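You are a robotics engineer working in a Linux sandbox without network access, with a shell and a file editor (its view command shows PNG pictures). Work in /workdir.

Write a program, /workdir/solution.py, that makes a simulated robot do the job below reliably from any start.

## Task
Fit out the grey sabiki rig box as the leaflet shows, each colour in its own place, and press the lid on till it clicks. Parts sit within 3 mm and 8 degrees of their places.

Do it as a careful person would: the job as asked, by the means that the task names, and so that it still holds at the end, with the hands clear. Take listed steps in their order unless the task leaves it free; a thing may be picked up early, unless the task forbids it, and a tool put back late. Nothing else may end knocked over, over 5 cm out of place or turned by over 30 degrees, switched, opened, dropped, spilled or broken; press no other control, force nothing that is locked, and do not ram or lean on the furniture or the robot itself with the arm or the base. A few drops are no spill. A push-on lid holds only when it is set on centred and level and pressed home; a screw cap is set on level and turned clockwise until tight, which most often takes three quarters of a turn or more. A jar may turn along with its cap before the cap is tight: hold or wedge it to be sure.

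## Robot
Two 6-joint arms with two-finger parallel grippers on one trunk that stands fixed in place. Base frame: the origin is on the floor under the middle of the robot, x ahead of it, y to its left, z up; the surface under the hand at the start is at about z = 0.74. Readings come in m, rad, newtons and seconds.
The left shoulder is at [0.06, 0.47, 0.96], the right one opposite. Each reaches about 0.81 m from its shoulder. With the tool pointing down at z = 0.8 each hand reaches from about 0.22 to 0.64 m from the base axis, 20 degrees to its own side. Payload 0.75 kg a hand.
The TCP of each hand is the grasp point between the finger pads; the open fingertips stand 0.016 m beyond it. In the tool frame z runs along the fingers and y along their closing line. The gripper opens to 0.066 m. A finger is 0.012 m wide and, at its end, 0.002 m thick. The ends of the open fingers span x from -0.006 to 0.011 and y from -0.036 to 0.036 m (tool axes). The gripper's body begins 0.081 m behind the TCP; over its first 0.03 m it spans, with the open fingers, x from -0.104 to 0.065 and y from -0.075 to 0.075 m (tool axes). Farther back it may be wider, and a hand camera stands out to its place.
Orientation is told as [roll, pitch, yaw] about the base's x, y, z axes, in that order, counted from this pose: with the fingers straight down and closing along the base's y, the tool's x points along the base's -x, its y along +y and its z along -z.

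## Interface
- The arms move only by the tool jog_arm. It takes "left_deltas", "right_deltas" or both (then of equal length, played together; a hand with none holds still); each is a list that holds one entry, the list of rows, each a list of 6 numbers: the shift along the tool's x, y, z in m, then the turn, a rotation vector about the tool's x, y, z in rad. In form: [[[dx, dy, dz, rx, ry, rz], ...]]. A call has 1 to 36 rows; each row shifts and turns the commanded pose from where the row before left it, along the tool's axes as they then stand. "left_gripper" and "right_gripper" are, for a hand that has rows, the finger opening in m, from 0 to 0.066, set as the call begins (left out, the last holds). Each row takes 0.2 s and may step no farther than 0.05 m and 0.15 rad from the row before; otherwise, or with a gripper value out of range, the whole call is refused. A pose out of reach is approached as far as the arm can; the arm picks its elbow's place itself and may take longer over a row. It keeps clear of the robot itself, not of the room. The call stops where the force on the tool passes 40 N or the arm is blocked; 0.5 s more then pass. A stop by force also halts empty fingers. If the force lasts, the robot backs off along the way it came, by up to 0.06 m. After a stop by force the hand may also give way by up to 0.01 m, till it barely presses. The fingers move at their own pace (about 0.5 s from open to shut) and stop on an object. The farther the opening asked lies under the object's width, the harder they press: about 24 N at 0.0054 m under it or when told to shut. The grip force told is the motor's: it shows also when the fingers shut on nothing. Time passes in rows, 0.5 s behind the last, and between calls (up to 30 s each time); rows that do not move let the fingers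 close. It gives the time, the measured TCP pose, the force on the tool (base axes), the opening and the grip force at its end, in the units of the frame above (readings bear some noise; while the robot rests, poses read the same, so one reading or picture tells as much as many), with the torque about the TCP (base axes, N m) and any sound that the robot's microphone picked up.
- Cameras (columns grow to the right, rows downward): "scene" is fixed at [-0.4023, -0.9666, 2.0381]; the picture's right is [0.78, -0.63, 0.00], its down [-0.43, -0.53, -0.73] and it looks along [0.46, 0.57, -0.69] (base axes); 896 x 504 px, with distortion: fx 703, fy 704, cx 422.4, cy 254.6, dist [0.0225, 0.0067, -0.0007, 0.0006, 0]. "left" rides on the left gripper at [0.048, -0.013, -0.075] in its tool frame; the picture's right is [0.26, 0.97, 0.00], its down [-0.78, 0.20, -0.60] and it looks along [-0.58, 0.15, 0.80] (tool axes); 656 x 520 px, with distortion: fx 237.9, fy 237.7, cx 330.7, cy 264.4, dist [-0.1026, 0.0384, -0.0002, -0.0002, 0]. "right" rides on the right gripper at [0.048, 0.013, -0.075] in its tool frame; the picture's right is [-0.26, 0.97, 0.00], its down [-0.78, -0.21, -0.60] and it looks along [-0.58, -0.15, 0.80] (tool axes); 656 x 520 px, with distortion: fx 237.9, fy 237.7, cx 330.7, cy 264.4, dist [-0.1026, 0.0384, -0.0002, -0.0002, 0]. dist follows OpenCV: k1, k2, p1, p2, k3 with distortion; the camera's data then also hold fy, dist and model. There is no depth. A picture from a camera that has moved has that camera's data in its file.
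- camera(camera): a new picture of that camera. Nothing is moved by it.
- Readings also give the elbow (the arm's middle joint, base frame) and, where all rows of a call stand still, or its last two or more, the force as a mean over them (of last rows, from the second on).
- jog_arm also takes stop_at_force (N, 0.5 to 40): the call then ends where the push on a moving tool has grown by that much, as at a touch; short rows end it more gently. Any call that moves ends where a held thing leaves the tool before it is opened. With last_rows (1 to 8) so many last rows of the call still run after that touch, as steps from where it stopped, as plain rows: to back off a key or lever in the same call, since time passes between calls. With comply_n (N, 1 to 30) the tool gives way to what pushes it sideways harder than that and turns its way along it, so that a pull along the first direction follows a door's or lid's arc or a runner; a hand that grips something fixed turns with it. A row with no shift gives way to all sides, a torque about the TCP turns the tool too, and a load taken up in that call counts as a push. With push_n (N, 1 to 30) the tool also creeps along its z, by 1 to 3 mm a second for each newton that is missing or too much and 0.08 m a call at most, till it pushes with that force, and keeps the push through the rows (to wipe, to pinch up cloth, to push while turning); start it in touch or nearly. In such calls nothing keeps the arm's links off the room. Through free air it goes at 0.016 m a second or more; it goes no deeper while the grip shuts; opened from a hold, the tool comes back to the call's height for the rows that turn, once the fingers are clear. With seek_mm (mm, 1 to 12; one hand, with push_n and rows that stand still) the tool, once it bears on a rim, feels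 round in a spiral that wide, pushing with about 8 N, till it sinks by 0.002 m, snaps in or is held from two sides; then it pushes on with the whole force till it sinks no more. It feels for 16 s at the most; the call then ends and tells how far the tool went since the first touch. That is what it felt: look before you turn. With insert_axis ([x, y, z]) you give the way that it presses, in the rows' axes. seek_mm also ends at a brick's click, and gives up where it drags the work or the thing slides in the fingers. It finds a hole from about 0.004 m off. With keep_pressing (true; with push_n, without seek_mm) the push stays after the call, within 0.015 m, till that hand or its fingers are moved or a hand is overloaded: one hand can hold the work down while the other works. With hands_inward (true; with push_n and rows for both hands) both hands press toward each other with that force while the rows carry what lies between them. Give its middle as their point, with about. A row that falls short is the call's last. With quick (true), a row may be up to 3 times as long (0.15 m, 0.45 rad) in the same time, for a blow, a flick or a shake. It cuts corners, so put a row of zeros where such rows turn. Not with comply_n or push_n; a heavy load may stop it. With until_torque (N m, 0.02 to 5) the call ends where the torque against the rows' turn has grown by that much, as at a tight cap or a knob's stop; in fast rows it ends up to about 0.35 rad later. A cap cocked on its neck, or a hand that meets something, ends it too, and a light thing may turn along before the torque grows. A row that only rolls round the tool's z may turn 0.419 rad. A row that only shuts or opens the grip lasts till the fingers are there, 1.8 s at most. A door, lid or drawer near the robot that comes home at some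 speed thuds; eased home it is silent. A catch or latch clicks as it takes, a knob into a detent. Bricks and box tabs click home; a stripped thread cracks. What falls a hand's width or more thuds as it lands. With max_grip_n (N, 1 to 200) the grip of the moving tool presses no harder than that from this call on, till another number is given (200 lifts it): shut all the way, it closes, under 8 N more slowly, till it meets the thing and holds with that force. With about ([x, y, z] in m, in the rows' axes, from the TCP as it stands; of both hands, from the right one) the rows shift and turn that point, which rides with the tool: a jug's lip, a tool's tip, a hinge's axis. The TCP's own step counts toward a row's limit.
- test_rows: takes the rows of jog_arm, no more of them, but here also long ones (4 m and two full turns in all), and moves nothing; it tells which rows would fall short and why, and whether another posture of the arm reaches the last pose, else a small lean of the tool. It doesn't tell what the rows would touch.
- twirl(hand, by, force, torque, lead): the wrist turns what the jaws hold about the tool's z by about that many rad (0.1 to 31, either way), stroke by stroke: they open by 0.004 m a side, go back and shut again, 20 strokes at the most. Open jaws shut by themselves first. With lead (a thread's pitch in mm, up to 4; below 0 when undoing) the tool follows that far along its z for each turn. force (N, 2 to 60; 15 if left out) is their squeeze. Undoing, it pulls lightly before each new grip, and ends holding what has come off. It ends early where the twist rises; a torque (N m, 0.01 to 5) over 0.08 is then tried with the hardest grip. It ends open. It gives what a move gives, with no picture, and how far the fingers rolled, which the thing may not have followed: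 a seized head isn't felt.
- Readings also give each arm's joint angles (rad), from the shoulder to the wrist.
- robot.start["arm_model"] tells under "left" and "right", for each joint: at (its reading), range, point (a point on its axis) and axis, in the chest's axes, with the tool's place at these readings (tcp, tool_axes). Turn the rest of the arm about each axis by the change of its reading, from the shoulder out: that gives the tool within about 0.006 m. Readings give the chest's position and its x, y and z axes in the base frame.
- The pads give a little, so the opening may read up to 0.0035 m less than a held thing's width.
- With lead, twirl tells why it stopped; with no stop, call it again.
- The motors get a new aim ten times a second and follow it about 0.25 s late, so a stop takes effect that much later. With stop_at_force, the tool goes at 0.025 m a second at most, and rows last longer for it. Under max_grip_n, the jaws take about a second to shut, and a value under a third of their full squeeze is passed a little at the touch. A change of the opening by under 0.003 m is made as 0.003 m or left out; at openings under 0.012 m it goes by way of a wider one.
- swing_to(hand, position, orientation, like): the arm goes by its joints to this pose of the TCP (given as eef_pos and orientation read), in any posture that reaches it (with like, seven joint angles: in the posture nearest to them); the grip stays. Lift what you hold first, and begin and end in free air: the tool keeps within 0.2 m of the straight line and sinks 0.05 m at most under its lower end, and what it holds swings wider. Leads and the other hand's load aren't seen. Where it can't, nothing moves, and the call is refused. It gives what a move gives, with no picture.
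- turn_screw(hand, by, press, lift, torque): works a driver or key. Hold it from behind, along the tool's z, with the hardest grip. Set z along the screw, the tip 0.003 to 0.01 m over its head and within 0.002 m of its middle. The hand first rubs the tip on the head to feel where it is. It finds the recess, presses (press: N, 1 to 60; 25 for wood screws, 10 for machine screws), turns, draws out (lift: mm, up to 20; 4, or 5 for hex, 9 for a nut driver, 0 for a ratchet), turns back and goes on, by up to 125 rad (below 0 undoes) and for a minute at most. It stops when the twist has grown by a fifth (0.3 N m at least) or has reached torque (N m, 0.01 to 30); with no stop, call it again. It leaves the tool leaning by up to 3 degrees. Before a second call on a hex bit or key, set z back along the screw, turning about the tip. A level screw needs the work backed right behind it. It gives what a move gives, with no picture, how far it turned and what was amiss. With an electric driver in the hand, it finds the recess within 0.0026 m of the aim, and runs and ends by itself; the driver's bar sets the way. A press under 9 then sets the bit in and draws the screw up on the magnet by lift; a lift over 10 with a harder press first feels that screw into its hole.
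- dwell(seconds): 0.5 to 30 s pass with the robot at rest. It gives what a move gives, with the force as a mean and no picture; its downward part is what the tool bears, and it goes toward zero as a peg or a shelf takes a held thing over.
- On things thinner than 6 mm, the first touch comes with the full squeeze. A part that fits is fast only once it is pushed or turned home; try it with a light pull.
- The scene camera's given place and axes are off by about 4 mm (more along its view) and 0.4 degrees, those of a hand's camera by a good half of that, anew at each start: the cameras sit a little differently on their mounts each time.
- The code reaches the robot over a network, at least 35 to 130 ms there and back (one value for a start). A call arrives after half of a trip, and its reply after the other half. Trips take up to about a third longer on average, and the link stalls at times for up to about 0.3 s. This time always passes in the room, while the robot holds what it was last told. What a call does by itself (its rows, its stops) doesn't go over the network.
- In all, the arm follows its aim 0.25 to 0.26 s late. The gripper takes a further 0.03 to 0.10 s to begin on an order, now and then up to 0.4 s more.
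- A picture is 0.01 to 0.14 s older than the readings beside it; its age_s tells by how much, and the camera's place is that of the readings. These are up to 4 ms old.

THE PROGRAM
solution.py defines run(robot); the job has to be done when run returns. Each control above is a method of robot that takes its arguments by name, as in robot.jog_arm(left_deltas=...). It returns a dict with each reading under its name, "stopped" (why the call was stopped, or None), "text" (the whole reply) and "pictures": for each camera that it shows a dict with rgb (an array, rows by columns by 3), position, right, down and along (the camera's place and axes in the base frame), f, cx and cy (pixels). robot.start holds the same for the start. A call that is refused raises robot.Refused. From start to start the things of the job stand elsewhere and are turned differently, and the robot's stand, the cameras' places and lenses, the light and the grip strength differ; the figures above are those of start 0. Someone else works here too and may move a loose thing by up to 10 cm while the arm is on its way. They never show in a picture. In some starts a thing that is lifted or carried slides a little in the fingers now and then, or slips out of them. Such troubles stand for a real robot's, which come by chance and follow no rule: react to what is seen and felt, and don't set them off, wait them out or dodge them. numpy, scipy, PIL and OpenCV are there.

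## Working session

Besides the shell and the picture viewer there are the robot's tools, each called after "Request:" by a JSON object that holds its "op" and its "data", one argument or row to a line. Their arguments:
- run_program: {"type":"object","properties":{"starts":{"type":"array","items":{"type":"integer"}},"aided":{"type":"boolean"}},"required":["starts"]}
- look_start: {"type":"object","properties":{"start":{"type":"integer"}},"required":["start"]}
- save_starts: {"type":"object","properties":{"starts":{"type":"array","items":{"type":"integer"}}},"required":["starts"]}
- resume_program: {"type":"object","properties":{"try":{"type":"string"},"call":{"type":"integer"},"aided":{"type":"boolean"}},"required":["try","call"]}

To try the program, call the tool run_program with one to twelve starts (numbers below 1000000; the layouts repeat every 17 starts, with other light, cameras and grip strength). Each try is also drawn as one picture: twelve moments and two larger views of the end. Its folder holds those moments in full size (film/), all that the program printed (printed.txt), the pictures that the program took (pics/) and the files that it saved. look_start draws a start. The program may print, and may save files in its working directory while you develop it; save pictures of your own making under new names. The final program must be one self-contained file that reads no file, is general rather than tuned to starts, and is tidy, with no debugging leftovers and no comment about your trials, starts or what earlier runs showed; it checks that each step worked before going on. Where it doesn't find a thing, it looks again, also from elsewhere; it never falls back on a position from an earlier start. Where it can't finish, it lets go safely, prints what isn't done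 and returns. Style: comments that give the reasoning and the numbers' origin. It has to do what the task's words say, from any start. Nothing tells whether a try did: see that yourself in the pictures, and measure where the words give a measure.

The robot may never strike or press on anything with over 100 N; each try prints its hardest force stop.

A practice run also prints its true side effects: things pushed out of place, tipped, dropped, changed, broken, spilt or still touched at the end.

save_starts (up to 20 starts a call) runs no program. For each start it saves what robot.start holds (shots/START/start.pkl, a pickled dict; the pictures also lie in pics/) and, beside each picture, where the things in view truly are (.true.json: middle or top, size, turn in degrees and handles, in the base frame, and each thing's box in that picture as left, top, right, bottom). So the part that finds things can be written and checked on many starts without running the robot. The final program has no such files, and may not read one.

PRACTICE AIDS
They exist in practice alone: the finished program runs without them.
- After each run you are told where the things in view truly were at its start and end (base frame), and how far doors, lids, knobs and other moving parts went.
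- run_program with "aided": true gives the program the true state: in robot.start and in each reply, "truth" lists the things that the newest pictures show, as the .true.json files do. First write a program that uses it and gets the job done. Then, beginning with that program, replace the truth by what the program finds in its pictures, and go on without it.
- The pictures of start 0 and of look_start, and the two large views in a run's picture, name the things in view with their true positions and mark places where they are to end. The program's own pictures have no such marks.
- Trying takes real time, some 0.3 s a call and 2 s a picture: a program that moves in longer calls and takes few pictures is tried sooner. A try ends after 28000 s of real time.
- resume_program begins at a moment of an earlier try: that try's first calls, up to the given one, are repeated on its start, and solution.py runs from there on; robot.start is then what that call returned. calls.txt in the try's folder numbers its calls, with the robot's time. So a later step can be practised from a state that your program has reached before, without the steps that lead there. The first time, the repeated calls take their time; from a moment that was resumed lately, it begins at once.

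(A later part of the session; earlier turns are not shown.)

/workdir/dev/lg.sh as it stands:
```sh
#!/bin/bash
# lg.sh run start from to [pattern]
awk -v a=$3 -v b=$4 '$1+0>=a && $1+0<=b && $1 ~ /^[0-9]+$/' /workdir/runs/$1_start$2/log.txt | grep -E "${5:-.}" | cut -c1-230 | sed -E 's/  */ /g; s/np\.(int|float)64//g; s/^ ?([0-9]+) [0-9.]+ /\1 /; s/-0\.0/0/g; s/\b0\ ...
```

Request:
{"op": "run_program", "data": {
  "starts": [111,112,113,114,115,134,135,119,122,123,133,120]
}}

```text
start 111: the program ran to its end; ended at 1147 s after 512 calls; force stops 0; side effects: none; picture: runs/016_start111/film.png
truly, at the start (base frame, m): sinker rack middle [0.38, 0.062, 0.773], turned -78.0 degrees; thinnest pencil sinker middle [0.325, 0.24, 0.783], turned -90.0 degrees; thin pencil sinker middle [0.325, 0.32, 0.783], turned -90.0 degrees; thick pencil sinker middle [0.325, 0.2, 0.783], turned -90.0 degrees; thickest pencil sinker middle [0.325, 0.28, 0.783], turned -90.0 degrees; long divider middle [0.56, -0.24, 0.774], turned -90.0 degrees; short divider middle [0.34, -0.01, 0.775], turned -90.0 degrees; short divider middle [0.34, -0.055, 0.775], turned -90.0 degrees; green bead tube middle [0.35, -0.153, 0.781], turned 69.0 degrees; pink bead tube middle [0.376, -0.22, 0.781], turned 177.0 degrees; snap carton middle [0.385, -0.03, 0.782], turned -2.0 degrees; red rig winder middle [0.465, 0.229, 0.784], turned 0.0 degrees; orange rig winder middle [0.465, 0.331, 0.784], turned 0.0 degrees; yellow rig winder middle [0.465, 0.161, 0.784], turned 0.0 degrees; green rig winder middle [0.465, 0.297, 0.784], turned 0.0 degrees; teal rig winder middle [0.465, 0.365, 0.784], turned 0.0 degrees
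truly, at the end (base frame, m): sinker rack middle [0.448, 0.068, 0.777], turned -90.0 degrees; thinnest pencil sinker middle [0.448, 0.103, 0.792], turned -92.0 degrees; thin pencil sinker middle [0.448, 0.081, 0.792], turned -91.0 degrees; thick pencil sinker middle [0.448, 0.059, 0.792], turned -92.0 degrees; thickest pencil sinker middle [0.448, 0.037, 0.792], turned -93.0 degrees; long divider middle [0.468, 0.011, 0.778], turned -90.0 degrees; short divider middle [0.448, 0.015, 0.779], turned -90.0 degrees; short divider middle [0.448, -0.061, 0.779], turned -90.0 degrees; green bead tube middle [0.448, -0.005, 0.785], turned -89.0 degrees; pink bead tube middle [0.448, -0.039, 0.785], turned -146.0 degrees; snap carton middle [0.448, -0.08, 0.786], turned -90.0 degrees; red rig winder middle [0.498, 0.1, 0.789], turned -180.0 degrees; orange rig winder middle [0.499, 0.071, 0.789], turned -180.0 degrees; yellow rig winder middle [0.5, 0.04, 0.789], turned -180.0 degrees; green rig winder middle [0.501, 0.011, 0.789], turned 180.0 degrees; teal rig winder middle [0.5, -0.02, 0.789], turned 0.0 degrees
The box is fitted out and shut.

start 112: the program ran to its end; ended at 752 s after 315 calls; force stops 0; side effects: none; picture: runs/016_start112/film.png
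truly, at the start (base frame, m): sinker rack middle [0.322, 0.134, 0.773], turned 46.0 degrees; thinnest pencil sinker middle [0.325, 0.29, 0.783], turned -90.0 degrees; thin pencil sinker middle [0.325, 0.37, 0.783], turned -90.0 degrees; thick pencil sinker middle [0.325, 0.25, 0.783], turned -90.0 degrees; thickest pencil sinker middle [0.325, 0.33, 0.783], turned -90.0 degrees; long divider middle [0.56, -0.19, 0.774], turned -90.0 degrees; short divider middle [0.34, 0.04, 0.775], turned -90.0 degrees; short divider middle [0.34, -0.005, 0.775], turned -90.0 degrees; green bead tube middle [0.602, -0.208, 0.763], turned 2.0 degrees; pink bead tube middle [0.395, 0.009, 0.781], turned 104.0 degrees; snap carton middle [0.343, -0.116, 0.782], turned 159.0 degrees; red rig winder middle [0.465, 0.279, 0.784], turned 0.0 degrees; orange rig winder middle [0.465, 0.381, 0.784], turned 0.0 degrees; yellow rig winder middle [0.465, 0.211, 0.784], turned 0.0 degrees; green rig winder middle [0.465, 0.347, 0.784], turned 0.0 degrees; teal rig winder middle [0.465, 0.415, 0.784], turned 0.0 degrees
truly, at the end (base frame, m): sinker rack middle [0.448, 0.119, 0.777], turned -90.0 degrees; thinnest pencil sinker middle [0.448, 0.154, 0.792], turned -93.0 degrees; thin pencil sinker middle [0.448, 0.132, 0.792], turned -94.0 degrees; thick pencil sinker middle [0.448, 0.11, 0.792], turned -90.0 degrees; thickest pencil sinker middle [0.448, 0.087, 0.792], turned -91.0 degrees; long divider middle [0.469, 0.061, 0.778], turned -90.0 degrees; short divider middle [0.448, 0.066, 0.779], turned -90.0 degrees; short divider middle [0.448, -0.011, 0.779], turned -90.0 degrees; green bead tube middle [0.449, 0.045, 0.785], turned -12.0 degrees; pink bead tube middle [0.449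, 0.012, 0.785], turned 124.0 degrees; snap carton middle [0.448, -0.03, 0.786], turned 90.0 degrees; red rig winder middle [0.498, 0.15, 0.789], turned -180.0 degrees; orange rig winder middle [0.498, 0.121, 0.789], turned -180.0 degrees; yellow rig winder middle [0.5, 0.091, 0.789], turned 180.0 degrees; green rig winder middle [0.5, 0.061, 0.789], turned -180.0 degrees; teal rig winder middle [0.5, 0.031, 0.789], turned 180.0 degrees
The box is fitted out and shut.

start 113: the program ran to its end; ended at 816 s after 352 calls; force stops 0; side effects: none; picture: runs/016_start113/film.png
truly, at the start (base frame, m): sinker rack middle [0.319, 0.053, 0.773], turned 6.0 degrees; thinnest pencil sinker middle [0.325, 0.24, 0.783], turned -90.0 degrees; thin pencil sinker middle [0.325, 0.32, 0.783], turned -90.0 degrees; thick pencil sinker middle [0.325, 0.2, 0.783], turned -90.0 degrees; thickest pencil sinker middle [0.325, 0.28, 0.783], turned -90.0 degrees; long divider middle [0.56, -0.24, 0.774], turned -90.0 degrees; short divider middle [0.34, -0.01, 0.775], turned -90.0 degrees; short divider middle [0.34, -0.055, 0.775], turned -90.0 degrees; green bead tube middle [0.335, -0.19, 0.781], turned -90.0 degrees; pink bead tube middle [0.352, -0.087, 0.781], turned -23.0 degrees; snap carton middle [0.352, -0.253, 0.782], turned -58.0 degrees; red rig winder middle [0.465, 0.229, 0.784], turned 0.0 degrees; orange rig winder middle [0.465, 0.331, 0.784], turned 0.0 degrees; yellow rig winder middle [0.465, 0.161, 0.784], turned 0.0 degrees; green rig winder middle [0.465, 0.297, 0.784], turned 0.0 degrees; teal rig winder middle [0.465, 0.365, 0.784], turned 0.0 degrees
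truly, at the end (base frame, m): sinker rack middle [0.448, 0.069, 0.777], turned -90.0 degrees; thinnest pencil sinker middle [0.448, 0.103, 0.792], turned -93.0 degrees; thin pencil sinker middle [0.448, 0.081, 0.792], turned -91.0 degrees; thick pencil sinker middle [0.448, 0.059, 0.792], turned -90.0 degrees; thickest pencil sinker middle [0.448, 0.037, 0.792], turned -91.0 degrees; long divider middle [0.469, 0.01, 0.778], turned -90.0 degrees; short divider middle [0.448, 0.017, 0.779], turned -90.0 degrees; short divider middle [0.448, -0.061, 0.779], turned -90.0 degrees; green bead tube middle [0.448, -0.006, 0.785], turned 105.0 degrees; pink bead tube middle [0.449, -0.038, 0.785], turned -21.0 degrees; snap carton middle [0.448, -0.079, 0.786], turned -90.0 degrees; red rig winder middle [0.498, 0.101, 0.789], turned -180.0 degrees; orange rig winder middle [0.5, 0.07, 0.789], turned 180.0 degrees; yellow rig winder middle [0.501, 0.041, 0.789], turned -180.0 degrees; green rig winder middle [0.501, 0.01, 0.789], turned 0.0 degrees; teal rig winder middle [0.501, -0.02, 0.789], turned 0.0 degrees
The box is fitted out and shut.

start 114: the program ran to its end; ended at 1620 s after 684 calls; force stops 0; side effects: none; picture: runs/016_start114/film.png
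truly, at the start (base frame, m): sinker rack middle [0.381, 0.059, 0.773], turned -68.0 degrees; thinnest pencil sinker middle [0.325, 0.24, 0.783], turned -90.0 degrees; thin pencil sinker middle [0.325, 0.32, 0.783], turned -90.0 degrees; thick pencil sinker middle [0.325, 0.2, 0.783], turned -90.0 degrees; thickest pencil sinker middle [0.325, 0.28, 0.783], turned -90.0 degrees; long divider middle [0.56, -0.24, 0.774], turned -90.0 degrees; short divider middle [0.34, -0.01, 0.775], turned -90.0 degrees; short divider middle [0.34, -0.055, 0.775], turned -90.0 degrees; green bead tube middle [0.353, -0.224, 0.781], turned 72.0 degrees; pink bead tube middle [0.372, -0.124, 0.781], turned -136.0 degrees; snap carton middle [0.567, -0.047, 0.782], turned -13.0 degrees; red rig winder middle [0.465, 0.229, 0.784], turned 0.0 degrees; orange rig winder middle [0.465, 0.331, 0.784], turned 0.0 degrees; yellow rig winder middle [0.465, 0.161, 0.784], turned 0.0 degrees; green rig winder middle [0.465, 0.297, 0.784], turned 0.0 degrees; teal rig winder middle [0.465, 0.365, 0.784], turned 0.0 degrees
truly, at the end (base frame, m): sinker rack middle [0.45, 0.07, 0.777], turned -90.0 degrees; thinnest pencil sinker middle [0.45, 0.105, 0.792], turned -101.0 degrees; thin pencil sinker middle [0.45, 0.083, 0.792], turned -101.0 degrees; thick pencil sinker middle [0.45, 0.061, 0.792], turned -99.0 degrees; thickest pencil sinker middle [0.45, 0.039, 0.792], turned -89.0 degrees; long divider middle [0.47, 0.013, 0.778], turned -90.0 degrees; short divider middle [0.449, 0.019, 0.779], turned -90.0 degrees; short divider middle [0.451, -0.054, 0.785], turned -90.0 degrees; green bead tube middle [0.449, -0.003, 0.785], turned 75.0 degrees; pink bead tube middle [0.449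, -0.036, 0.785], turned -134.0 degrees; snap carton middle [0.449, -0.084, 0.789], turned 90.0 degrees; red rig winder middle [0.502, 0.103, 0.789], turned -180.0 degrees; orange rig winder middle [0.502, 0.073, 0.789], turned -180.0 degrees; yellow rig winder middle [0.501, 0.043, 0.789], turned 180.0 degrees; green rig winder middle [0.501, 0.013, 0.789], turned 180.0 degrees; teal rig winder middle [0.499, -0.017, 0.789], turned 0.0 degrees
lid: it does not go in as it is held
lid: it does not go in as it is held
lid: it does not go in as it is held
lid: it does not go in as it is held
Not done: lid

start 115: the program ran to its end; ended at 949 s after 386 calls; force stops 0; side effects: none; picture: runs/016_start115/film.png
truly, at the start (base frame, m): sinker rack middle [0.34, 0.085, 0.773], turned -90.0 degrees; thinnest pencil sinker middle [0.325, 0.24, 0.783], turned -90.0 degrees; thin pencil sinker middle [0.325, 0.32, 0.783], turned -90.0 degrees; thick pencil sinker middle [0.325, 0.2, 0.783], turned -90.0 degrees; thickest pencil sinker middle [0.325, 0.28, 0.783], turned -90.0 degrees; long divider middle [0.56, -0.24, 0.774], turned -90.0 degrees; short divider middle [0.34, -0.01, 0.775], turned -90.0 degrees; short divider middle [0.34, -0.055, 0.775], turned -90.0 degrees; green bead tube middle [0.364, -0.159, 0.781], turned 25.0 degrees; pink bead tube middle [0.388, 0.063, 0.781], turned -6.0 degrees; snap carton middle [0.365, -0.268, 0.782], turned 59.0 degrees; red rig winder middle [0.465, 0.229, 0.784], turned 0.0 degrees; orange rig winder middle [0.465, 0.331, 0.784], turned 0.0 degrees; yellow rig winder middle [0.465, 0.161, 0.784], turned 0.0 degrees; green rig winder middle [0.465, 0.297, 0.784], turned 0.0 degrees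; teal rig winder middle [0.465, 0.365, 0.784], turned 0.0 degrees
truly, at the end (base frame, m): sinker rack middle [0.448, 0.069, 0.777], turned -90.0 degrees; thinnest pencil sinker middle [0.448, 0.104, 0.792], turned -90.0 degrees; thin pencil sinker middle [0.447, 0.082, 0.792], turned -90.0 degrees; thick pencil sinker middle [0.447, 0.06, 0.792], turned -93.0 degrees; thickest pencil sinker middle [0.448, 0.038, 0.792], turned -92.0 degrees; long divider middle [0.468, 0.012, 0.778], turned -90.0 degrees; short divider middle [0.448, 0.017, 0.779], turned -90.0 degrees; short divider middle [0.449, -0.059, 0.779], turned -90.0 degrees; green bead tube middle [0.448, -0.005, 0.785], turned -120.0 degrees; pink bead tube middle [0.448, -0.037, 0.785], turned -80.0 degrees; snap carton middle [0.448, -0.079, 0.786], turned 90.0 degrees; red rig winder middle [0.498, 0.101, 0.788], turned -1.0 degrees; orange rig winder middle [0.497, 0.071, 0.788], turned -1.0 degrees; yellow rig winder middle [0.498, 0.042, 0.788], turned -1.0 degrees; green rig winder middle [0.498, 0.012, 0.788], turned -1.0 degrees; teal rig winder middle [0.498, -0.019, 0.788], turned 0.0 degrees
The box is fitted out and shut.

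start 134: the program ran to its end; ended at 1104 s after 504 calls; force stops 0; side effects: none; picture: runs/016_start134/film.png
truly, at the start (base frame, m): sinker rack middle [0.39, 0.135, 0.773], turned -90.0 degrees; thinnest pencil sinker middle [0.375, 0.29, 0.783], turned -90.0 degrees; thin pencil sinker middle [0.375, 0.37, 0.783], turned -90.0 degrees; thick pencil sinker middle [0.375, 0.25, 0.783], turned -90.0 degrees; thickest pencil sinker middle [0.375, 0.33, 0.783], turned -90.0 degrees; long divider middle [0.61, -0.19, 0.774], turned -90.0 degrees; short divider middle [0.39, 0.04, 0.775], turned -90.0 degrees; short divider middle [0.39, -0.005, 0.775], turned -90.0 degrees; green bead tube middle [0.419, -0.093, 0.781], turned -19.0 degrees; pink bead tube middle [0.447, 0.073, 0.781], turned 91.0 degrees; snap carton middle [0.418, -0.145, 0.782], turned -167.0 degrees; red rig winder middle [0.515, 0.279, 0.784], turned 0.0 degrees; orange rig winder middle [0.515, 0.381, 0.784], turned 0.0 degrees; yellow rig winder middle [0.515, 0.211, 0.784], turned 0.0 degrees; green rig winder middle [0.515, 0.347, 0.784], turned 0.0 degrees; teal rig winder middle [0.515, 0.415, 0.784], turned 0.0 degrees
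truly, at the end (base frame, m): sinker rack middle [0.497, 0.118, 0.777], turned -90.0 degrees; thinnest pencil sinker middle [0.497, 0.153, 0.792], turned -91.0 degrees; thin pencil sinker middle [0.498, 0.13, 0.792], turned -92.0 degrees; thick pencil sinker middle [0.497, 0.108, 0.792], turned -95.0 degrees; thickest pencil sinker middle [0.497, 0.086, 0.792], turned -91.0 degrees; long divider middle [0.518, 0.06, 0.778], turned -90.0 degrees; short divider middle [0.497, 0.065, 0.779], turned -90.0 degrees; short divider middle [0.497, -0.011, 0.779], turned -90.0 degrees; green bead tube middle [0.497, 0.044, 0.785], turned -63.0 degrees; pink bead tube middle [0.497, 0.011, 0.785], turned 180.0 degrees; snap carton middle [0.496, -0.029, 0.786], turned 91.0 degrees; red rig winder middle [0.547, 0.15, 0.789], turned 0.0 degrees; orange rig winder middle [0.548, 0.12, 0.789], turned 180.0 degrees; yellow rig winder middle [0.546, 0.09, 0.788], turned -1.0 degrees; green rig winder middle [0.549, 0.06, 0.789], turned 180.0 degrees; teal rig winder middle [0.55, 0.03, 0.789], turned 0.0 degrees
sinker rack: it slipped out of the fingers
The box is fitted out and shut.

start 135: the program ran to its end; ended at 847 s after 348 calls; force stops 0; side effects: none; picture: runs/016_start135/film.png
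truly, at the start (base frame, m): sinker rack middle [0.34, 0.085, 0.773], turned -90.0 degrees; thinnest pencil sinker middle [0.325, 0.24, 0.783], turned -90.0 degrees; thin pencil sinker middle [0.325, 0.32, 0.783], turned -90.0 degrees; thick pencil sinker middle [0.325, 0.2, 0.783], turned -90.0 degrees; thickest pencil sinker middle [0.325, 0.28, 0.783], turned -90.0 degrees; long divider middle [0.56, -0.24, 0.774], turned -90.0 degrees; short divider middle [0.34, -0.01, 0.775], turned -90.0 degrees; short divider middle [0.34, -0.055, 0.775], turned -90.0 degrees; green bead tube middle [0.615, -0.144, 0.751], turned 100.0 degrees; pink bead tube middle [0.358, -0.108, 0.781], turned 129.0 degrees; snap carton middle [0.356, -0.222, 0.782], turned -123.0 degrees; red rig winder middle [0.465, 0.229, 0.784], turned 0.0 degrees; orange rig winder middle [0.465, 0.331, 0.784], turned 0.0 degrees; yellow rig winder middle [0.465, 0.161, 0.784], turned 0.0 degrees; green rig winder middle [0.465, 0.297, 0.784], turned 0.0 degrees; teal rig winder middle [0.465, 0.365, 0.784], turned 0.0 degrees
truly, at the end (base frame, m): sinker rack middle [0.447, 0.068, 0.777], turned -90.0 degrees; thinnest pencil sinker middle [0.447, 0.103, 0.792], turned -92.0 degrees; thin pencil sinker middle [0.447, 0.081, 0.792], turned -93.0 degrees; thick pencil sinker middle [0.447, 0.059, 0.792], turned -88.0 degrees; thickest pencil sinker middle [0.448, 0.037, 0.792], turned -90.0 degrees; long divider middle [0.469, 0.011, 0.778], turned -90.0 degrees; short divider middle [0.448, 0.016, 0.779], turned -90.0 degrees; short divider middle [0.449, -0.06, 0.779], turned -90.0 degrees; green bead tube middle [0.448, -0.006, 0.785], turned 105.0 degrees; pink bead tube middle [0.449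, -0.038, 0.785], turned 144.0 degrees; snap carton middle [0.447, -0.08, 0.786], turned -90.0 degrees; red rig winder middle [0.499, 0.1, 0.789], turned -164.0 degrees; orange rig winder middle [0.499, 0.071, 0.789], turned -178.0 degrees; yellow rig winder middle [0.5, 0.04, 0.789], turned -178.0 degrees; green rig winder middle [0.499, 0.01, 0.789], turned -178.0 degrees; teal rig winder middle [0.501, -0.02, 0.789], turned 0.0 degrees
green bead tube: it does not go in as it is held
The box is fitted out and shut.

start 119: the program ran to its end; ended at 1136 s after 455 calls; force stops 0; side effects: none; picture: runs/016_start119/film.png
truly, at the start (base frame, m): sinker rack middle [0.323, 0.031, 0.773], turned 87.0 degrees; thinnest pencil sinker middle [0.325, 0.19, 0.783], turned -90.0 degrees; thin pencil sinker middle [0.325, 0.27, 0.783], turned -90.0 degrees; thick pencil sinker middle [0.325, 0.15, 0.783], turned -90.0 degrees; thickest pencil sinker middle [0.325, 0.23, 0.783], turned -90.0 degrees; long divider middle [0.56, -0.29, 0.774], turned -90.0 degrees; short divider middle [0.34, -0.06, 0.775], turned -90.0 degrees; short divider middle [0.34, -0.105, 0.775], turned -90.0 degrees; green bead tube middle [0.562, -0.157, 0.781], turned 79.0 degrees; pink bead tube middle [0.343, -0.268, 0.781], turned -171.0 degrees; snap carton middle [0.64, -0.294, 0.754], turned 102.0 degrees; red rig winder middle [0.465, 0.179, 0.784], turned 0.0 degrees; orange rig winder middle [0.465, 0.281, 0.784], turned 0.0 degrees; yellow rig winder middle [0.465, 0.111, 0.784], turned 0.0 degrees; green rig winder middle [0.465, 0.247, 0.784], turned 0.0 degrees; teal rig winder middle [0.465, 0.315, 0.784], turned 0.0 degrees
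truly, at the end (base frame, m): sinker rack middle [0.448, 0.018, 0.777], turned -90.0 degrees; thinnest pencil sinker middle [0.448, 0.053, 0.792], turned -89.0 degrees; thin pencil sinker middle [0.325, 0.27, 0.783], turned -59.0 degrees; thick pencil sinker middle [0.448, 0.009, 0.792], turned -88.0 degrees; thickest pencil sinker middle [0.448, -0.013, 0.792], turned -93.0 degrees; long divider middle [0.469, -0.039, 0.778], turned -90.0 degrees; short divider middle [0.448, -0.034, 0.779], turned -90.0 degrees; short divider middle [0.448, -0.111, 0.779], turned -90.0 degrees; green bead tube middle [0.448, -0.056, 0.785], turned 107.0 degrees; pink bead tube middle [0.448, -0.089, 0.785], turned -135.0 degrees; snap carton middle [0.447, -0.13, 0.786], turned 90.0 degrees; red rig winder middle [0.499, 0.05, 0.788], turned -1.0 degrees; orange rig winder middle [0.498, 0.02, 0.789], turned -1.0 degrees; yellow rig winder middle [0.5, -0.01, 0.789], turned -1.0 degrees; green rig winder middle [0.501, -0.04, 0.789], turned 0.0 degrees; teal rig winder middle [0.501, -0.07, 0.789], turned 0.0 degrees
12 mm sinker: it slipped out of the fingers
12 mm sinker: the fingers have no room around it
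12 mm sinker: the fingers have no room around it
12 mm sinker: the fingers have no room around it
12 mm sinker: the fingers have no room around it
12 mm sinker: the fingers have no room around it
12 mm sinker: the fingers have no room around it
12 mm sinker: the fingers have no room around it
Not done: 12 mm sinker, lid

start 122: the program ran to its end; ended at 922 s after 365 calls; force stops 0; side effects: none; picture: runs/016_start122/film.png
truly, at the start (base frame, m): sinker rack middle [0.318, 0.052, 0.773], turned 171.0 degrees; thinnest pencil sinker middle [0.325, 0.24, 0.783], turned -90.0 degrees; thin pencil sinker middle [0.325, 0.32, 0.783], turned -90.0 degrees; thick pencil sinker middle [0.325, 0.2, 0.783], turned -90.0 degrees; thickest pencil sinker middle [0.325, 0.28, 0.783], turned -90.0 degrees; long divider middle [0.56, -0.24, 0.774], turned -90.0 degrees; short divider middle [0.34, -0.01, 0.775], turned -90.0 degrees; short divider middle [0.34, -0.055, 0.775], turned -90.0 degrees; green bead tube middle [0.615, -0.215, 0.751], turned 71.0 degrees; pink bead tube middle [0.388, -0.086, 0.781], turned 54.0 degrees; snap carton middle [0.33, -0.114, 0.782], turned -69.0 degrees; red rig winder middle [0.465, 0.229, 0.784], turned 0.0 degrees; orange rig winder middle [0.465, 0.331, 0.784], turned 0.0 degrees; yellow rig winder middle [0.465, 0.161, 0.784], turned 0.0 degrees; green rig winder middle [0.465, 0.297, 0.784], turned 0.0 degrees; teal rig winder middle [0.465, 0.365, 0.784], turned 0.0 degrees
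truly, at the end (base frame, m): sinker rack middle [0.447, 0.069, 0.777], turned -90.0 degrees; thinnest pencil sinker middle [0.447, 0.103, 0.792], turned -91.0 degrees; thin pencil sinker middle [0.447, 0.081, 0.792], turned -95.0 degrees; thick pencil sinker middle [0.447, 0.059, 0.792], turned -90.0 degrees; thickest pencil sinker middle [0.447, 0.037, 0.792], turned -89.0 degrees; long divider middle [0.469, 0.011, 0.778], turned -90.0 degrees; short divider middle [0.448, 0.017, 0.779], turned -90.0 degrees; short divider middle [0.448, -0.06, 0.779], turned -90.0 degrees; green bead tube middle [0.448, -0.006, 0.785], turned -179.0 degrees; pink bead tube middle [0.448, -0.038, 0.785], turned 55.0 degrees; snap carton middle [0.448, -0.079, 0.786], turned -90.0 degrees; red rig winder middle [0.499, 0.101, 0.789], turned -179.0 degrees; orange rig winder middle [0.497, 0.071, 0.788], turned -2.0 degrees; yellow rig winder middle [0.5, 0.041, 0.789], turned -180.0 degrees; green rig winder middle [0.5, 0.01, 0.789], turned -179.0 degrees; teal rig winder middle [0.501, -0.02, 0.789], turned 0.0 degrees
green bead tube: it does not go in as it is held
The box is fitted out and shut.

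start 123: the program ran to its end; ended at 879 s after 366 calls; force stops 0; side effects: none; picture: runs/016_start123/film.png
truly, at the start (base frame, m): sinker rack middle [0.327, 0.063, 0.773], turned -177.0 degrees; thinnest pencil sinker middle [0.325, 0.24, 0.783], turned -90.0 degrees; thin pencil sinker middle [0.325, 0.32, 0.783], turned -90.0 degrees; thick pencil sinker middle [0.325, 0.2, 0.783], turned -90.0 degrees; thickest pencil sinker middle [0.325, 0.28, 0.783], turned -90.0 degrees; long divider middle [0.56, -0.24, 0.774], turned -90.0 degrees; short divider middle [0.34, -0.01, 0.775], turned -90.0 degrees; short divider middle [0.34, -0.055, 0.775], turned -90.0 degrees; green bead tube middle [0.611, -0.258, 0.763], turned -140.0 degrees; pink bead tube middle [0.61, -0.077, 0.751], turned -72.0 degrees; snap carton middle [0.316, -0.241, 0.782], turned -24.0 degrees; red rig winder middle [0.465, 0.229, 0.784], turned 0.0 degrees; orange rig winder middle [0.465, 0.331, 0.784], turned 0.0 degrees; yellow rig winder middle [0.465, 0.161, 0.784], turned 0.0 degrees; green rig winder middle [0.465, 0.297, 0.784], turned 0.0 degrees; teal rig winder middle [0.465, 0.365, 0.784], turned 0.0 degrees
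truly, at the end (base frame, m): sinker rack middle [0.448, 0.068, 0.777], turned -90.0 degrees; thinnest pencil sinker middle [0.448, 0.103, 0.792], turned -93.0 degrees; thin pencil sinker middle [0.447, 0.081, 0.792], turned -92.0 degrees; thick pencil sinker middle [0.447, 0.059, 0.792], turned -91.0 degrees; thickest pencil sinker middle [0.447, 0.037, 0.792], turned -89.0 degrees; long divider middle [0.469, 0.011, 0.778], turned -90.0 degrees; short divider middle [0.447, 0.016, 0.783], turned -90.0 degrees; short divider middle [0.447, -0.061, 0.779], turned -90.0 degrees; green bead tube middle [0.448, -0.006, 0.785], turned -95.0 degrees; pink bead tube middle [0.448, -0.038, 0.785], turned -25.0 degrees; snap carton middle [0.447, -0.08, 0.786], turned -90.0 degrees; red rig winder middle [0.498, 0.1, 0.789], turned 180.0 degrees; orange rig winder middle [0.498, 0.071, 0.789], turned -180.0 degrees; yellow rig winder middle [0.499, 0.04, 0.789], turned 180.0 degrees; green rig winder middle [0.498, 0.01, 0.789], turned 180.0 degrees; teal rig winder middle [0.5, -0.02, 0.789], turned 0.0 degrees
The box is fitted out and shut.

start 133: the program ran to its end; ended at 4847 s after 1833 calls; force stops 3, the hardest at 45 N; side effects: none; picture: runs/016_start133/film.png
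truly, at the start (base frame, m): sinker rack middle [0.34, 0.085, 0.773], turned -90.0 degrees; thinnest pencil sinker middle [0.325, 0.24, 0.783], turned -90.0 degrees; thin pencil sinker middle [0.325, 0.32, 0.783], turned -90.0 degrees; thick pencil sinker middle [0.325, 0.2, 0.783], turned -90.0 degrees; thickest pencil sinker middle [0.325, 0.28, 0.783], turned -90.0 degrees; long divider middle [0.56, -0.24, 0.774], turned -90.0 degrees; short divider middle [0.34, -0.01, 0.775], turned -90.0 degrees; short divider middle [0.34, -0.055, 0.775], turned -90.0 degrees; green bead tube middle [0.335, -0.133, 0.781], turned 31.0 degrees; pink bead tube middle [0.384, 0.087, 0.781], turned 61.0 degrees; snap carton middle [0.341, -0.087, 0.782], turned 94.0 degrees; red rig winder middle [0.465, 0.229, 0.784], turned 0.0 degrees; orange rig winder middle [0.465, 0.331, 0.784], turned 0.0 degrees; yellow rig winder middle [0.465, 0.161, 0.784], turned 0.0 degrees; green rig winder middle [0.465, 0.297, 0.784], turned 0.0 degrees; teal rig winder middle [0.465, 0.365, 0.784], turned 0.0 degrees
truly, at the end (base frame, m): sinker rack middle [0.325, -0.087, 0.788], turned -91.0 degrees; thinnest pencil sinker middle [0.326, -0.053, 0.804], turned -95.0 degrees; thin pencil sinker middle [0.325, -0.075, 0.803], turned -90.0 degrees; thick pencil sinker middle [0.325, -0.097, 0.802], turned -90.0 degrees; thickest pencil sinker middle [0.325, -0.119, 0.8], turned -91.0 degrees; long divider middle [0.345, -0.144, 0.785], turned -91.0 degrees; short divider middle [0.324, -0.138, 0.786], turned -91.0 degrees; short divider middle [0.324, -0.215, 0.782], turned -91.0 degrees; green bead tube middle [0.324, -0.16, 0.791], turned -136.0 degrees; pink bead tube middle [0.324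, -0.193, 0.789], turned -3.0 degrees; snap carton middle [0.324, -0.235, 0.787], turned 89.0 degrees; red rig winder middle [0.375, -0.055, 0.802], turned 118.0 degrees; orange rig winder middle [0.376, -0.085, 0.8], turned 138.0 degrees; yellow rig winder middle [0.377, -0.115, 0.798], turned 132.0 degrees; green rig winder middle [0.376, -0.145, 0.796], turned 88.0 degrees; teal rig winder middle [0.375, -0.175, 0.794], turned 3.0 degrees
lid: it slipped out of the fingers
sinker rack: it is nowhere to be seen
sinker rack: it is nowhere to be seen
sinker rack: it is nowhere to be seen
sinker rack: it is nowhere to be seen
long divider: it is nowhere to be seen
long divider: it is nowhere to be seen
long divider: it is nowhere to be seen
long divider: it is nowhere to be seen
short divider: it is nowhere to be seen
short divider: it is nowhere to be seen
short divider: it is nowhere to be seen
short divider: it is nowhere to be seen
snap carton: the fingers shut to 0.0 mm on 28.4 mm
snap carton: the fingers shut to 0.0 mm on 28.4 mm
snap carton: the fingers shut to 0.0 mm on 28.4 mm
snap carton: the fingers shut to 0.0 mm on 28.4 mm
pink bead tube: it is nowhere to be seen
pink bead tube: it is nowhere to be seen
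pink bead tube: it is nowhere to be seen
pink bead tube: it is nowhere to be seen
green bead tube: it is nowhere to be seen
green bead tube: it is nowhere to be seen
green bead tube: it is nowhere to be seen
green bead tube: it is nowhere to be seen
purple winder: it is nowhere to be seen
purple winder: it is nowhere to be seen
purple winder: it is nowhere to be seen
purple winder: it is nowhere to be seen
blue winder: it is nowhere to be seen
blue winder: it is nowhere to be seen
blue winder: it is nowhere to be seen
blue winder: it is nowhere to be seen
teal winder: it is nowhere to be seen
teal winder: it is nowhere to be seen
teal winder: it is nowhere to be seen
teal winder: it is nowhere to be seen
green winder: it is nowhere to be seen
green winder: it is nowhere to be seen
green winder: it is nowhere to be seen
green winder: it is nowhere to be seen
yellow winder: it is nowhere to be seen
yellow winder: it is nowhere to be seen
yellow winder: it is nowhere to be seen
yellow winder: it is nowhere to be seen
orange winder: it is nowhere to be seen
orange winder: it is nowhere to be seen
orange winder: it is nowhere to be seen
orange winder: it is nowhere to be seen
red winder: it is nowhere to be seen
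red winder: it is nowhere to be seen
red winder: it is nowhere to be seen
red winder: it is nowhere to be seen
Not done: sinker rack, 16 mm sinker, 14 mm sinker, 12 mm sinker, 10 mm sinker, long divider, short divider, snap carton, pink bead tube, green bead tube, purple winder, blue winder, teal winder, green winder, yellow winder, orange winder, red winder, lid

start 120: the program ran to its end; ended at 735 s after 310 calls; force stops 0; side effects: none; picture: runs/016_start120/film.png
truly, at the start (base frame, m): sinker rack middle [0.34, 0.135, 0.773], turned -90.0 degrees; thinnest pencil sinker middle [0.325, 0.29, 0.783], turned -90.0 degrees; thin pencil sinker middle [0.325, 0.37, 0.783], turned -90.0 degrees; thick pencil sinker middle [0.325, 0.25, 0.783], turned -90.0 degrees; thickest pencil sinker middle [0.325, 0.33, 0.783], turned -90.0 degrees; long divider middle [0.56, -0.19, 0.774], turned -90.0 degrees; short divider middle [0.34, 0.04, 0.775], turned -90.0 degrees; short divider middle [0.34, -0.005, 0.775], turned -90.0 degrees; green bead tube middle [0.318, -0.162, 0.781], turned -38.0 degrees; pink bead tube middle [0.372, -0.164, 0.781], turned -87.0 degrees; snap carton middle [0.567, -0.044, 0.782], turned -113.0 degrees; red rig winder middle [0.465, 0.279, 0.784], turned 0.0 degrees; orange rig winder middle [0.465, 0.381, 0.784], turned 0.0 degrees; yellow rig winder middle [0.465, 0.211, 0.784], turned 0.0 degrees; green rig winder middle [0.465, 0.347, 0.784], turned 0.0 degrees; teal rig winder middle [0.465, 0.415, 0.784], turned 0.0 degrees
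truly, at the end (base frame, m): sinker rack middle [0.449, 0.117, 0.777], turned -90.0 degrees; thinnest pencil sinker middle [0.449, 0.151, 0.792], turned -79.0 degrees; thin pencil sinker middle [0.449, 0.13, 0.792], turned -92.0 degrees; thick pencil sinker middle [0.449, 0.107, 0.792], turned -89.0 degrees; thickest pencil sinker middle [0.449, 0.085, 0.792], turned -88.0 degrees; long divider middle [0.469, 0.061, 0.778], turned -90.0 degrees; short divider middle [0.448, 0.066, 0.779], turned -90.0 degrees; short divider middle [0.449, -0.011, 0.779], turned -90.0 degrees; green bead tube middle [0.449, 0.045, 0.785], turned 156.0 degrees; pink bead tube middle [0.449, 0.011, 0.785], turned 151.0 degrees; snap carton middle [0.449, -0.029, 0.786], turned -90.0 degrees; red rig winder middle [0.497, 0.15, 0.788], turned -1.0 degrees; orange rig winder middle [0.498, 0.12, 0.789], turned -180.0 degrees; yellow rig winder middle [0.5, 0.09, 0.789], turned 180.0 degrees; green rig winder middle [0.497, 0.06, 0.789], turned 180.0 degrees; teal rig winder middle [0.5, 0.03, 0.789], turned -180.0 degrees
lid: it does not go in as it is held
The box is fitted out and shut.
```

```bash
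cd /workdir; n=$(grep "== FIT red" runs/016_start133/log.txt | head -1 | awk '{print $1}'); bash dev/lg.sh 016 133 $n $((n+75)) "FIT|PRINT|GO_IN|passes|confirm|bear|SOUND|STOP|pick|berth" | cut -c1-190 | head -60
```

```text
343 confirm red winder 0.76/259 0.75/261 0.67/274 0.49/258 0.76/262 moved (-2.1 -0.2 0 | -0.7 0 0.6) (2, 0.15)
343 == FIT red winder True (-2.1 -0.2 0 | -0.7 0 0.6)
345 == FIT sinker rack True (-2.0 0.2 0.2 | 0 -0.9 -0.4)
345 pick lid ('right', 294, 14.0)
351 berth (array([0., 0., 42.]), np.True_)
352 STOPPED stopped in row 6 (right hand): the held thing left the tool; the commanded pose is now the measured one
352 PRINT lid: it slipped out of the fingers
356 pick lid ('right', 379, 14.0)
362 berth (array([0., 0., 42.]), np.True_)
366 passes (0 0 -0.5 | 0 0 0) True part off (0.5 0.1 -0.9 | -0.1 0.2 -0.1)
366 GO_IN lid True height -0.5 final
368 SOUND heard: snap
369 confirm lid 0.62/428 0.63/426 0.62/427 0.35/390 0.62/428 moved (-0.7 0.2 0.1 | -0.2 0.6 -0.4) (2, 0.15)
369 == FIT lid True (-0.7 0.2 0.1 | -0.2 0.6 -0.4)
374 bear 10 [-4.5 -0.4 97. ] z [0.3 0.18 -0.94] F [0.81 0.82 10.78] M [06, 0.02, 04] lag [3 -9 -2 -1 -9 0]
375 bear 15 [-4.5 -0.4 97. ] z [0.3 0.18 -0.94] F [0.02 1.05 14.37] M [0.04, 01, 04] lag [3 -15 -7 -2 -10 -1]
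376 bear 20 [-4.2 -0.6 97. ] z [0.3 0.18 -0.94] F [1.18 2.28 16.93] M [0.11, -0.18, 02] lag [2 -24 -13 -8 -13 2]
377 bear 25 [-3.3 -0.9 97.1] z [0.3 0.18 -0.94] F [2.6 2.41 22.6 ] M [03, 0.01, 0] lag [-1 -36 -23 -10 -15 0]
378 bear 30 [-3.5 -1.1 96.4] z [0.3 0.18 -0.94] F [-0.54 -0.41 28.23] M [0.07, 09, 0.02] lag [0 -47 -27 -11 -14 0]
379 bear 34 [-3.5 -1.1 96.4] z [0.3 0.18 -0.94] F [4.1 5.24 33.15] M [01, 07, 01] lag [0 -56 -34 -14 -22 0]
380 bear 37 [-4. -0.3 96.4] z [0.3 0.18 -0.94] F [-1.29 -1.62 33.72] M [05, 07, 0] lag [-1 -60 -33 -10 -10 -1]
381 STOPPED stopped in row 3 (right hand): the force on the tool passed its limit at 45 N (the readings are from after the stop); the commanded pose is now the measured one
381 bear 50 [-4.6 0.8 98.1] z [0.3 0.18 -0.94] F [0.8 1.1 0.8] M [09, 0.07, 0.02] lag [0 0 0 0 0 0]
390 bear 10 [5.7 22.4 100.4] z [0.19 -0.18 -0.96] F [-3.29 3.06 6.97] M [0, 03, 0.03] lag [4 1 -12 -10 5 7]
391 bear 15 [5.8 23.1 100.3] z [0.19 -0.18 -0.96] F [5.36 -5.24 13.54] M [06, -0.13, 01] lag [4 -14 -21 -12 -15 9]
392 bear 20 [5.7 22.3 100.8] z [0.19 -0.18 -0.96] F [0.7 0.14 17.97] M [0.2, 0.13, 02] lag [5 -23 -20 -12 0 9]
393 bear 25 [5.4 22.6 100.7] z [0.19 -0.18 -0.96] F [0.3 -0.29 22.79] M [0.11, 0.04, 0.02] lag [6 -35 -24 -9 -6 9]
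394 bear 30 [5.6 22.9 100.7] z [0.19 -0.18 -0.96] F [0.9 -1.59 27.43] M [0.02, 0, 0] lag [6 -46 -32 -10 -10 11]
395 bear 34 [5.6 22.9 100.7] z [0.19 -0.18 -0.96] F [0.28 -0.7 30.33] M [0.04, 08, 02] lag [5 -56 -38 -11 -9 11]
396 STOPPED stopped in row 4 (left hand): the force on the tool passed its limit at 41 N (the readings are from after the stop); the commanded pose is now the measured one
396 bear 37 [5.3 22.7 100.1] z [0.19 -0.18 -0.96] F [2.38 -1.89 40.05] M [03, 09, 0.01] lag [0 0 0 0 0 0]
403 bear 10 [1.8 -18.5 99. ] z [0.12 -0.42 -0.9 ] F [0.65 0.81 13.23] M [0.01, 0, 02] lag [-2 -10 -4 5 -9 0]
404 bear 15 [2.4 -18.1 99.2] z [0.11 -0.42 -0.9 ] F [-0.15 0.41 12.24] M [04, -0.1, 0.03] lag [-3 -13 -6 13 -10 -2]
405 bear 20 [1.5 -18.7 98.4] z [0.11 -0.42 -0.9 ] F [4.25 -4.27 17.91] M [06, 02, 05] lag [-1 -23 -18 18 -18 -2]
406 bear 25 [2. -18. 97.6] z [0.12 -0.41 -0.9 ] F [0.84 -0.88 22.72] M [07, 0.06, 0] lag [0 -33 -20 17 -10 0]
407 bear 30 [2.1 -17.6 97.9] z [0.12 -0.41 -0.9 ] F [1.26 -1.14 30.21] M [-0.1, 0.03, 0] lag [1 -47 -25 17 -15 0]
408 bear 34 [2.4 -17.8 98.1] z [0.12 -0.41 -0.9 ] F [0.61 -1.03 31.99] M [05, 0.03, 05] lag [1 -52 -28 20 -17 -1]
409 bear 37 [2.6 -17.8 97.9] z [0.12 -0.41 -0.9 ] F [-0.26 02 36.24] M [-0.24, -0.12, 0.03] lag [1 -61 -30 22 -23 -1]
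410 STOPPED stopped in row 4 (left hand): the force on the tool passed its limit at 42 N (the readings are from after the stop); the commanded pose is now the measured one
410 bear 50 [2.4 -17.8 98.1] z [0.12 -0.41 -0.9 ] F [2.78 -4.55 40.68] M [04, 07, 02] lag [0 0 0 0 0 0]
411 pick lid ('left', 294, 14.0)
```

```bash
cd /workdir && bash dev/lg.sh 016 133 362 368 | cut -c1-190; grep -H "SOUND" runs/016_start*/log.txt | sed 's/runs.016_start//; s/.log.txt//' | awk '{print $1,$2,$5,$6,$7,$8,$9,$10}' | tr '\n' ';'; echo; for s in 111 112 113 115 134 135 122 123 120; do grep -B1 -A1 "heard: snap" runs/016_start$s/log.txt | grep bear | tail -1 | sed -E 's/  */ /g' | cut -c1-110; done
```

```text
362 look r score 0.56 news (0.4 0.4 0.1 | 0 -0.1 0.1) off (0.5 0.3 0.2 | 0.2 -0.1 0.3)
362 see lid True 0.67/299 moved (0 0.4 -0.1 | 0.3 -0.1 0.1) at [-122. -278.6 22.3] (1, 0.1)
362 berth (array([0., 0., 42.]), np.True_)
364 land r at [-1.9 -8.7 101.4] off (-1.9 -1.5 -4.6 | -0.3 0.3 0.2) lag [2 4 16 -3 -2 -3] sag [0 6 6 -1 1 1] F [0.6, -0.9, 0.3] gap 13.4
364 travel r [0. -7. 106.] z [0. 0.38 -0.92] q [0.76 0.94 0.79 0.32 1.14 2.29]
365 look r score 0.76 news (-0.9 0.6 -0.8 | 0 0.1 0) off (-2.8 -1.0 -5.4 | -0.4 0.4 0.3)
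365 load 0.17 0.64/302 from grip (-0.2 0 -0.4 | 0.1 -0.5 0.4) at [-3.1 -1.6 59.9]
366 move r at [0.5 -7. 81.7] off (0.6 0.2 -0.4 | -0.1 0.2 -0.1) lag [2 12 -6 -5 10 6] sag [0 5 13 0 -2 -2] F [1.4, 1.7, 6.8] gap 13.4
366 passes (0 0 -0.5 | 0 0 0) True part off (0.5 0.1 -0.9 | -0.1 0.2 -0.1)
366 GO_IN lid True height -0.5 final
367 fingers r 28.0 -> 28.2 N 0.1 {}
368 SOUND heard: snap
368 move r at [4. -7.5 114.2] off (0.7 0 3.2 | 0.1 -0.3 -0.1) lag [0 41 18 0 -5 -2] sag [0 5 13 0 -2 -2] F [0.5, 0.8, -1.7] gap 28.2
111: 510 heard: snap    ;112: 313 heard: snap    ;113: 350 heard: snap    ;115: 383 heard: snap    ;120: 308 heard: snap    ;122: 362 heard: snap    ;123: 364 heard: snap    ;133: 368 heard: snap    ;134: 502 heard: snap    ;135: 346 heard: snap    ;
 510 1137.7 bear 25 [-2. -4.4 95.6] z [ 0.17 0.3 -0.94] F [ 5.54 6.23 21.58] M [0.12, -0.03, -0.01] lag [ -2 -
 313 745.3 bear 30 [ 3. -5. 98.3] z [ 0.12 -0.13 -0.98] F [ 5.04 -4.6 24.83] M [0.04, 0.11, -0.01] lag [ 0 -48
 350 806.5 bear 30 [-0.8 -3.8 96.2] z [ 0.18 0.31 -0.94] F [ 3.15 3.57 22.76] M [0.23, -0.06, -0.05] lag [ -1 
 383 936.4 bear 34 [-4.3 -3. 97.2] z [ 0.37 0.22 -0.9 ] F [ 3.95 3.39 30.64] M [0.24, -0.27, 0.03] lag [ -2 -6
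 502 1096.1 bear 25 [ 2.5 5.4 96.1] z [ 0.1 -0.33 -0.94] F [-0.52 0.31 19.94] M [-0.08, -0.04, 0.02] lag [ -3 
 346 837.4 bear 25 [-0.7 -4.8 95.2] z [ 0.17 0.3 -0.94] F [ 6.42 7.17 22.13] M [0.2, -0.23, 0.01] lag [ 1 -31 
 362 910.1 bear 25 [-3.5 -2.5 96. ] z [ 0.3 0.17 -0.94] F [ 6.51 7.19 20.97] M [0.07, -0.12, 0.02] lag [ 2 -34
 364 870.3 bear 15 [-2.9 -3.8 95.5] z [ 0.17 0.3 -0.94] F [ 5.63 5.96 13.68] M [0.04, -0.03, 0.01] lag [ -1 -1
 308 727.7 bear 25 [ 2.4 -6.3 98.3] z [ 0.12 -0.13 -0.98] F [ 3.22 -3.15 19.97] M [0.11, 0.1, 0.02] lag [ -5 -
```

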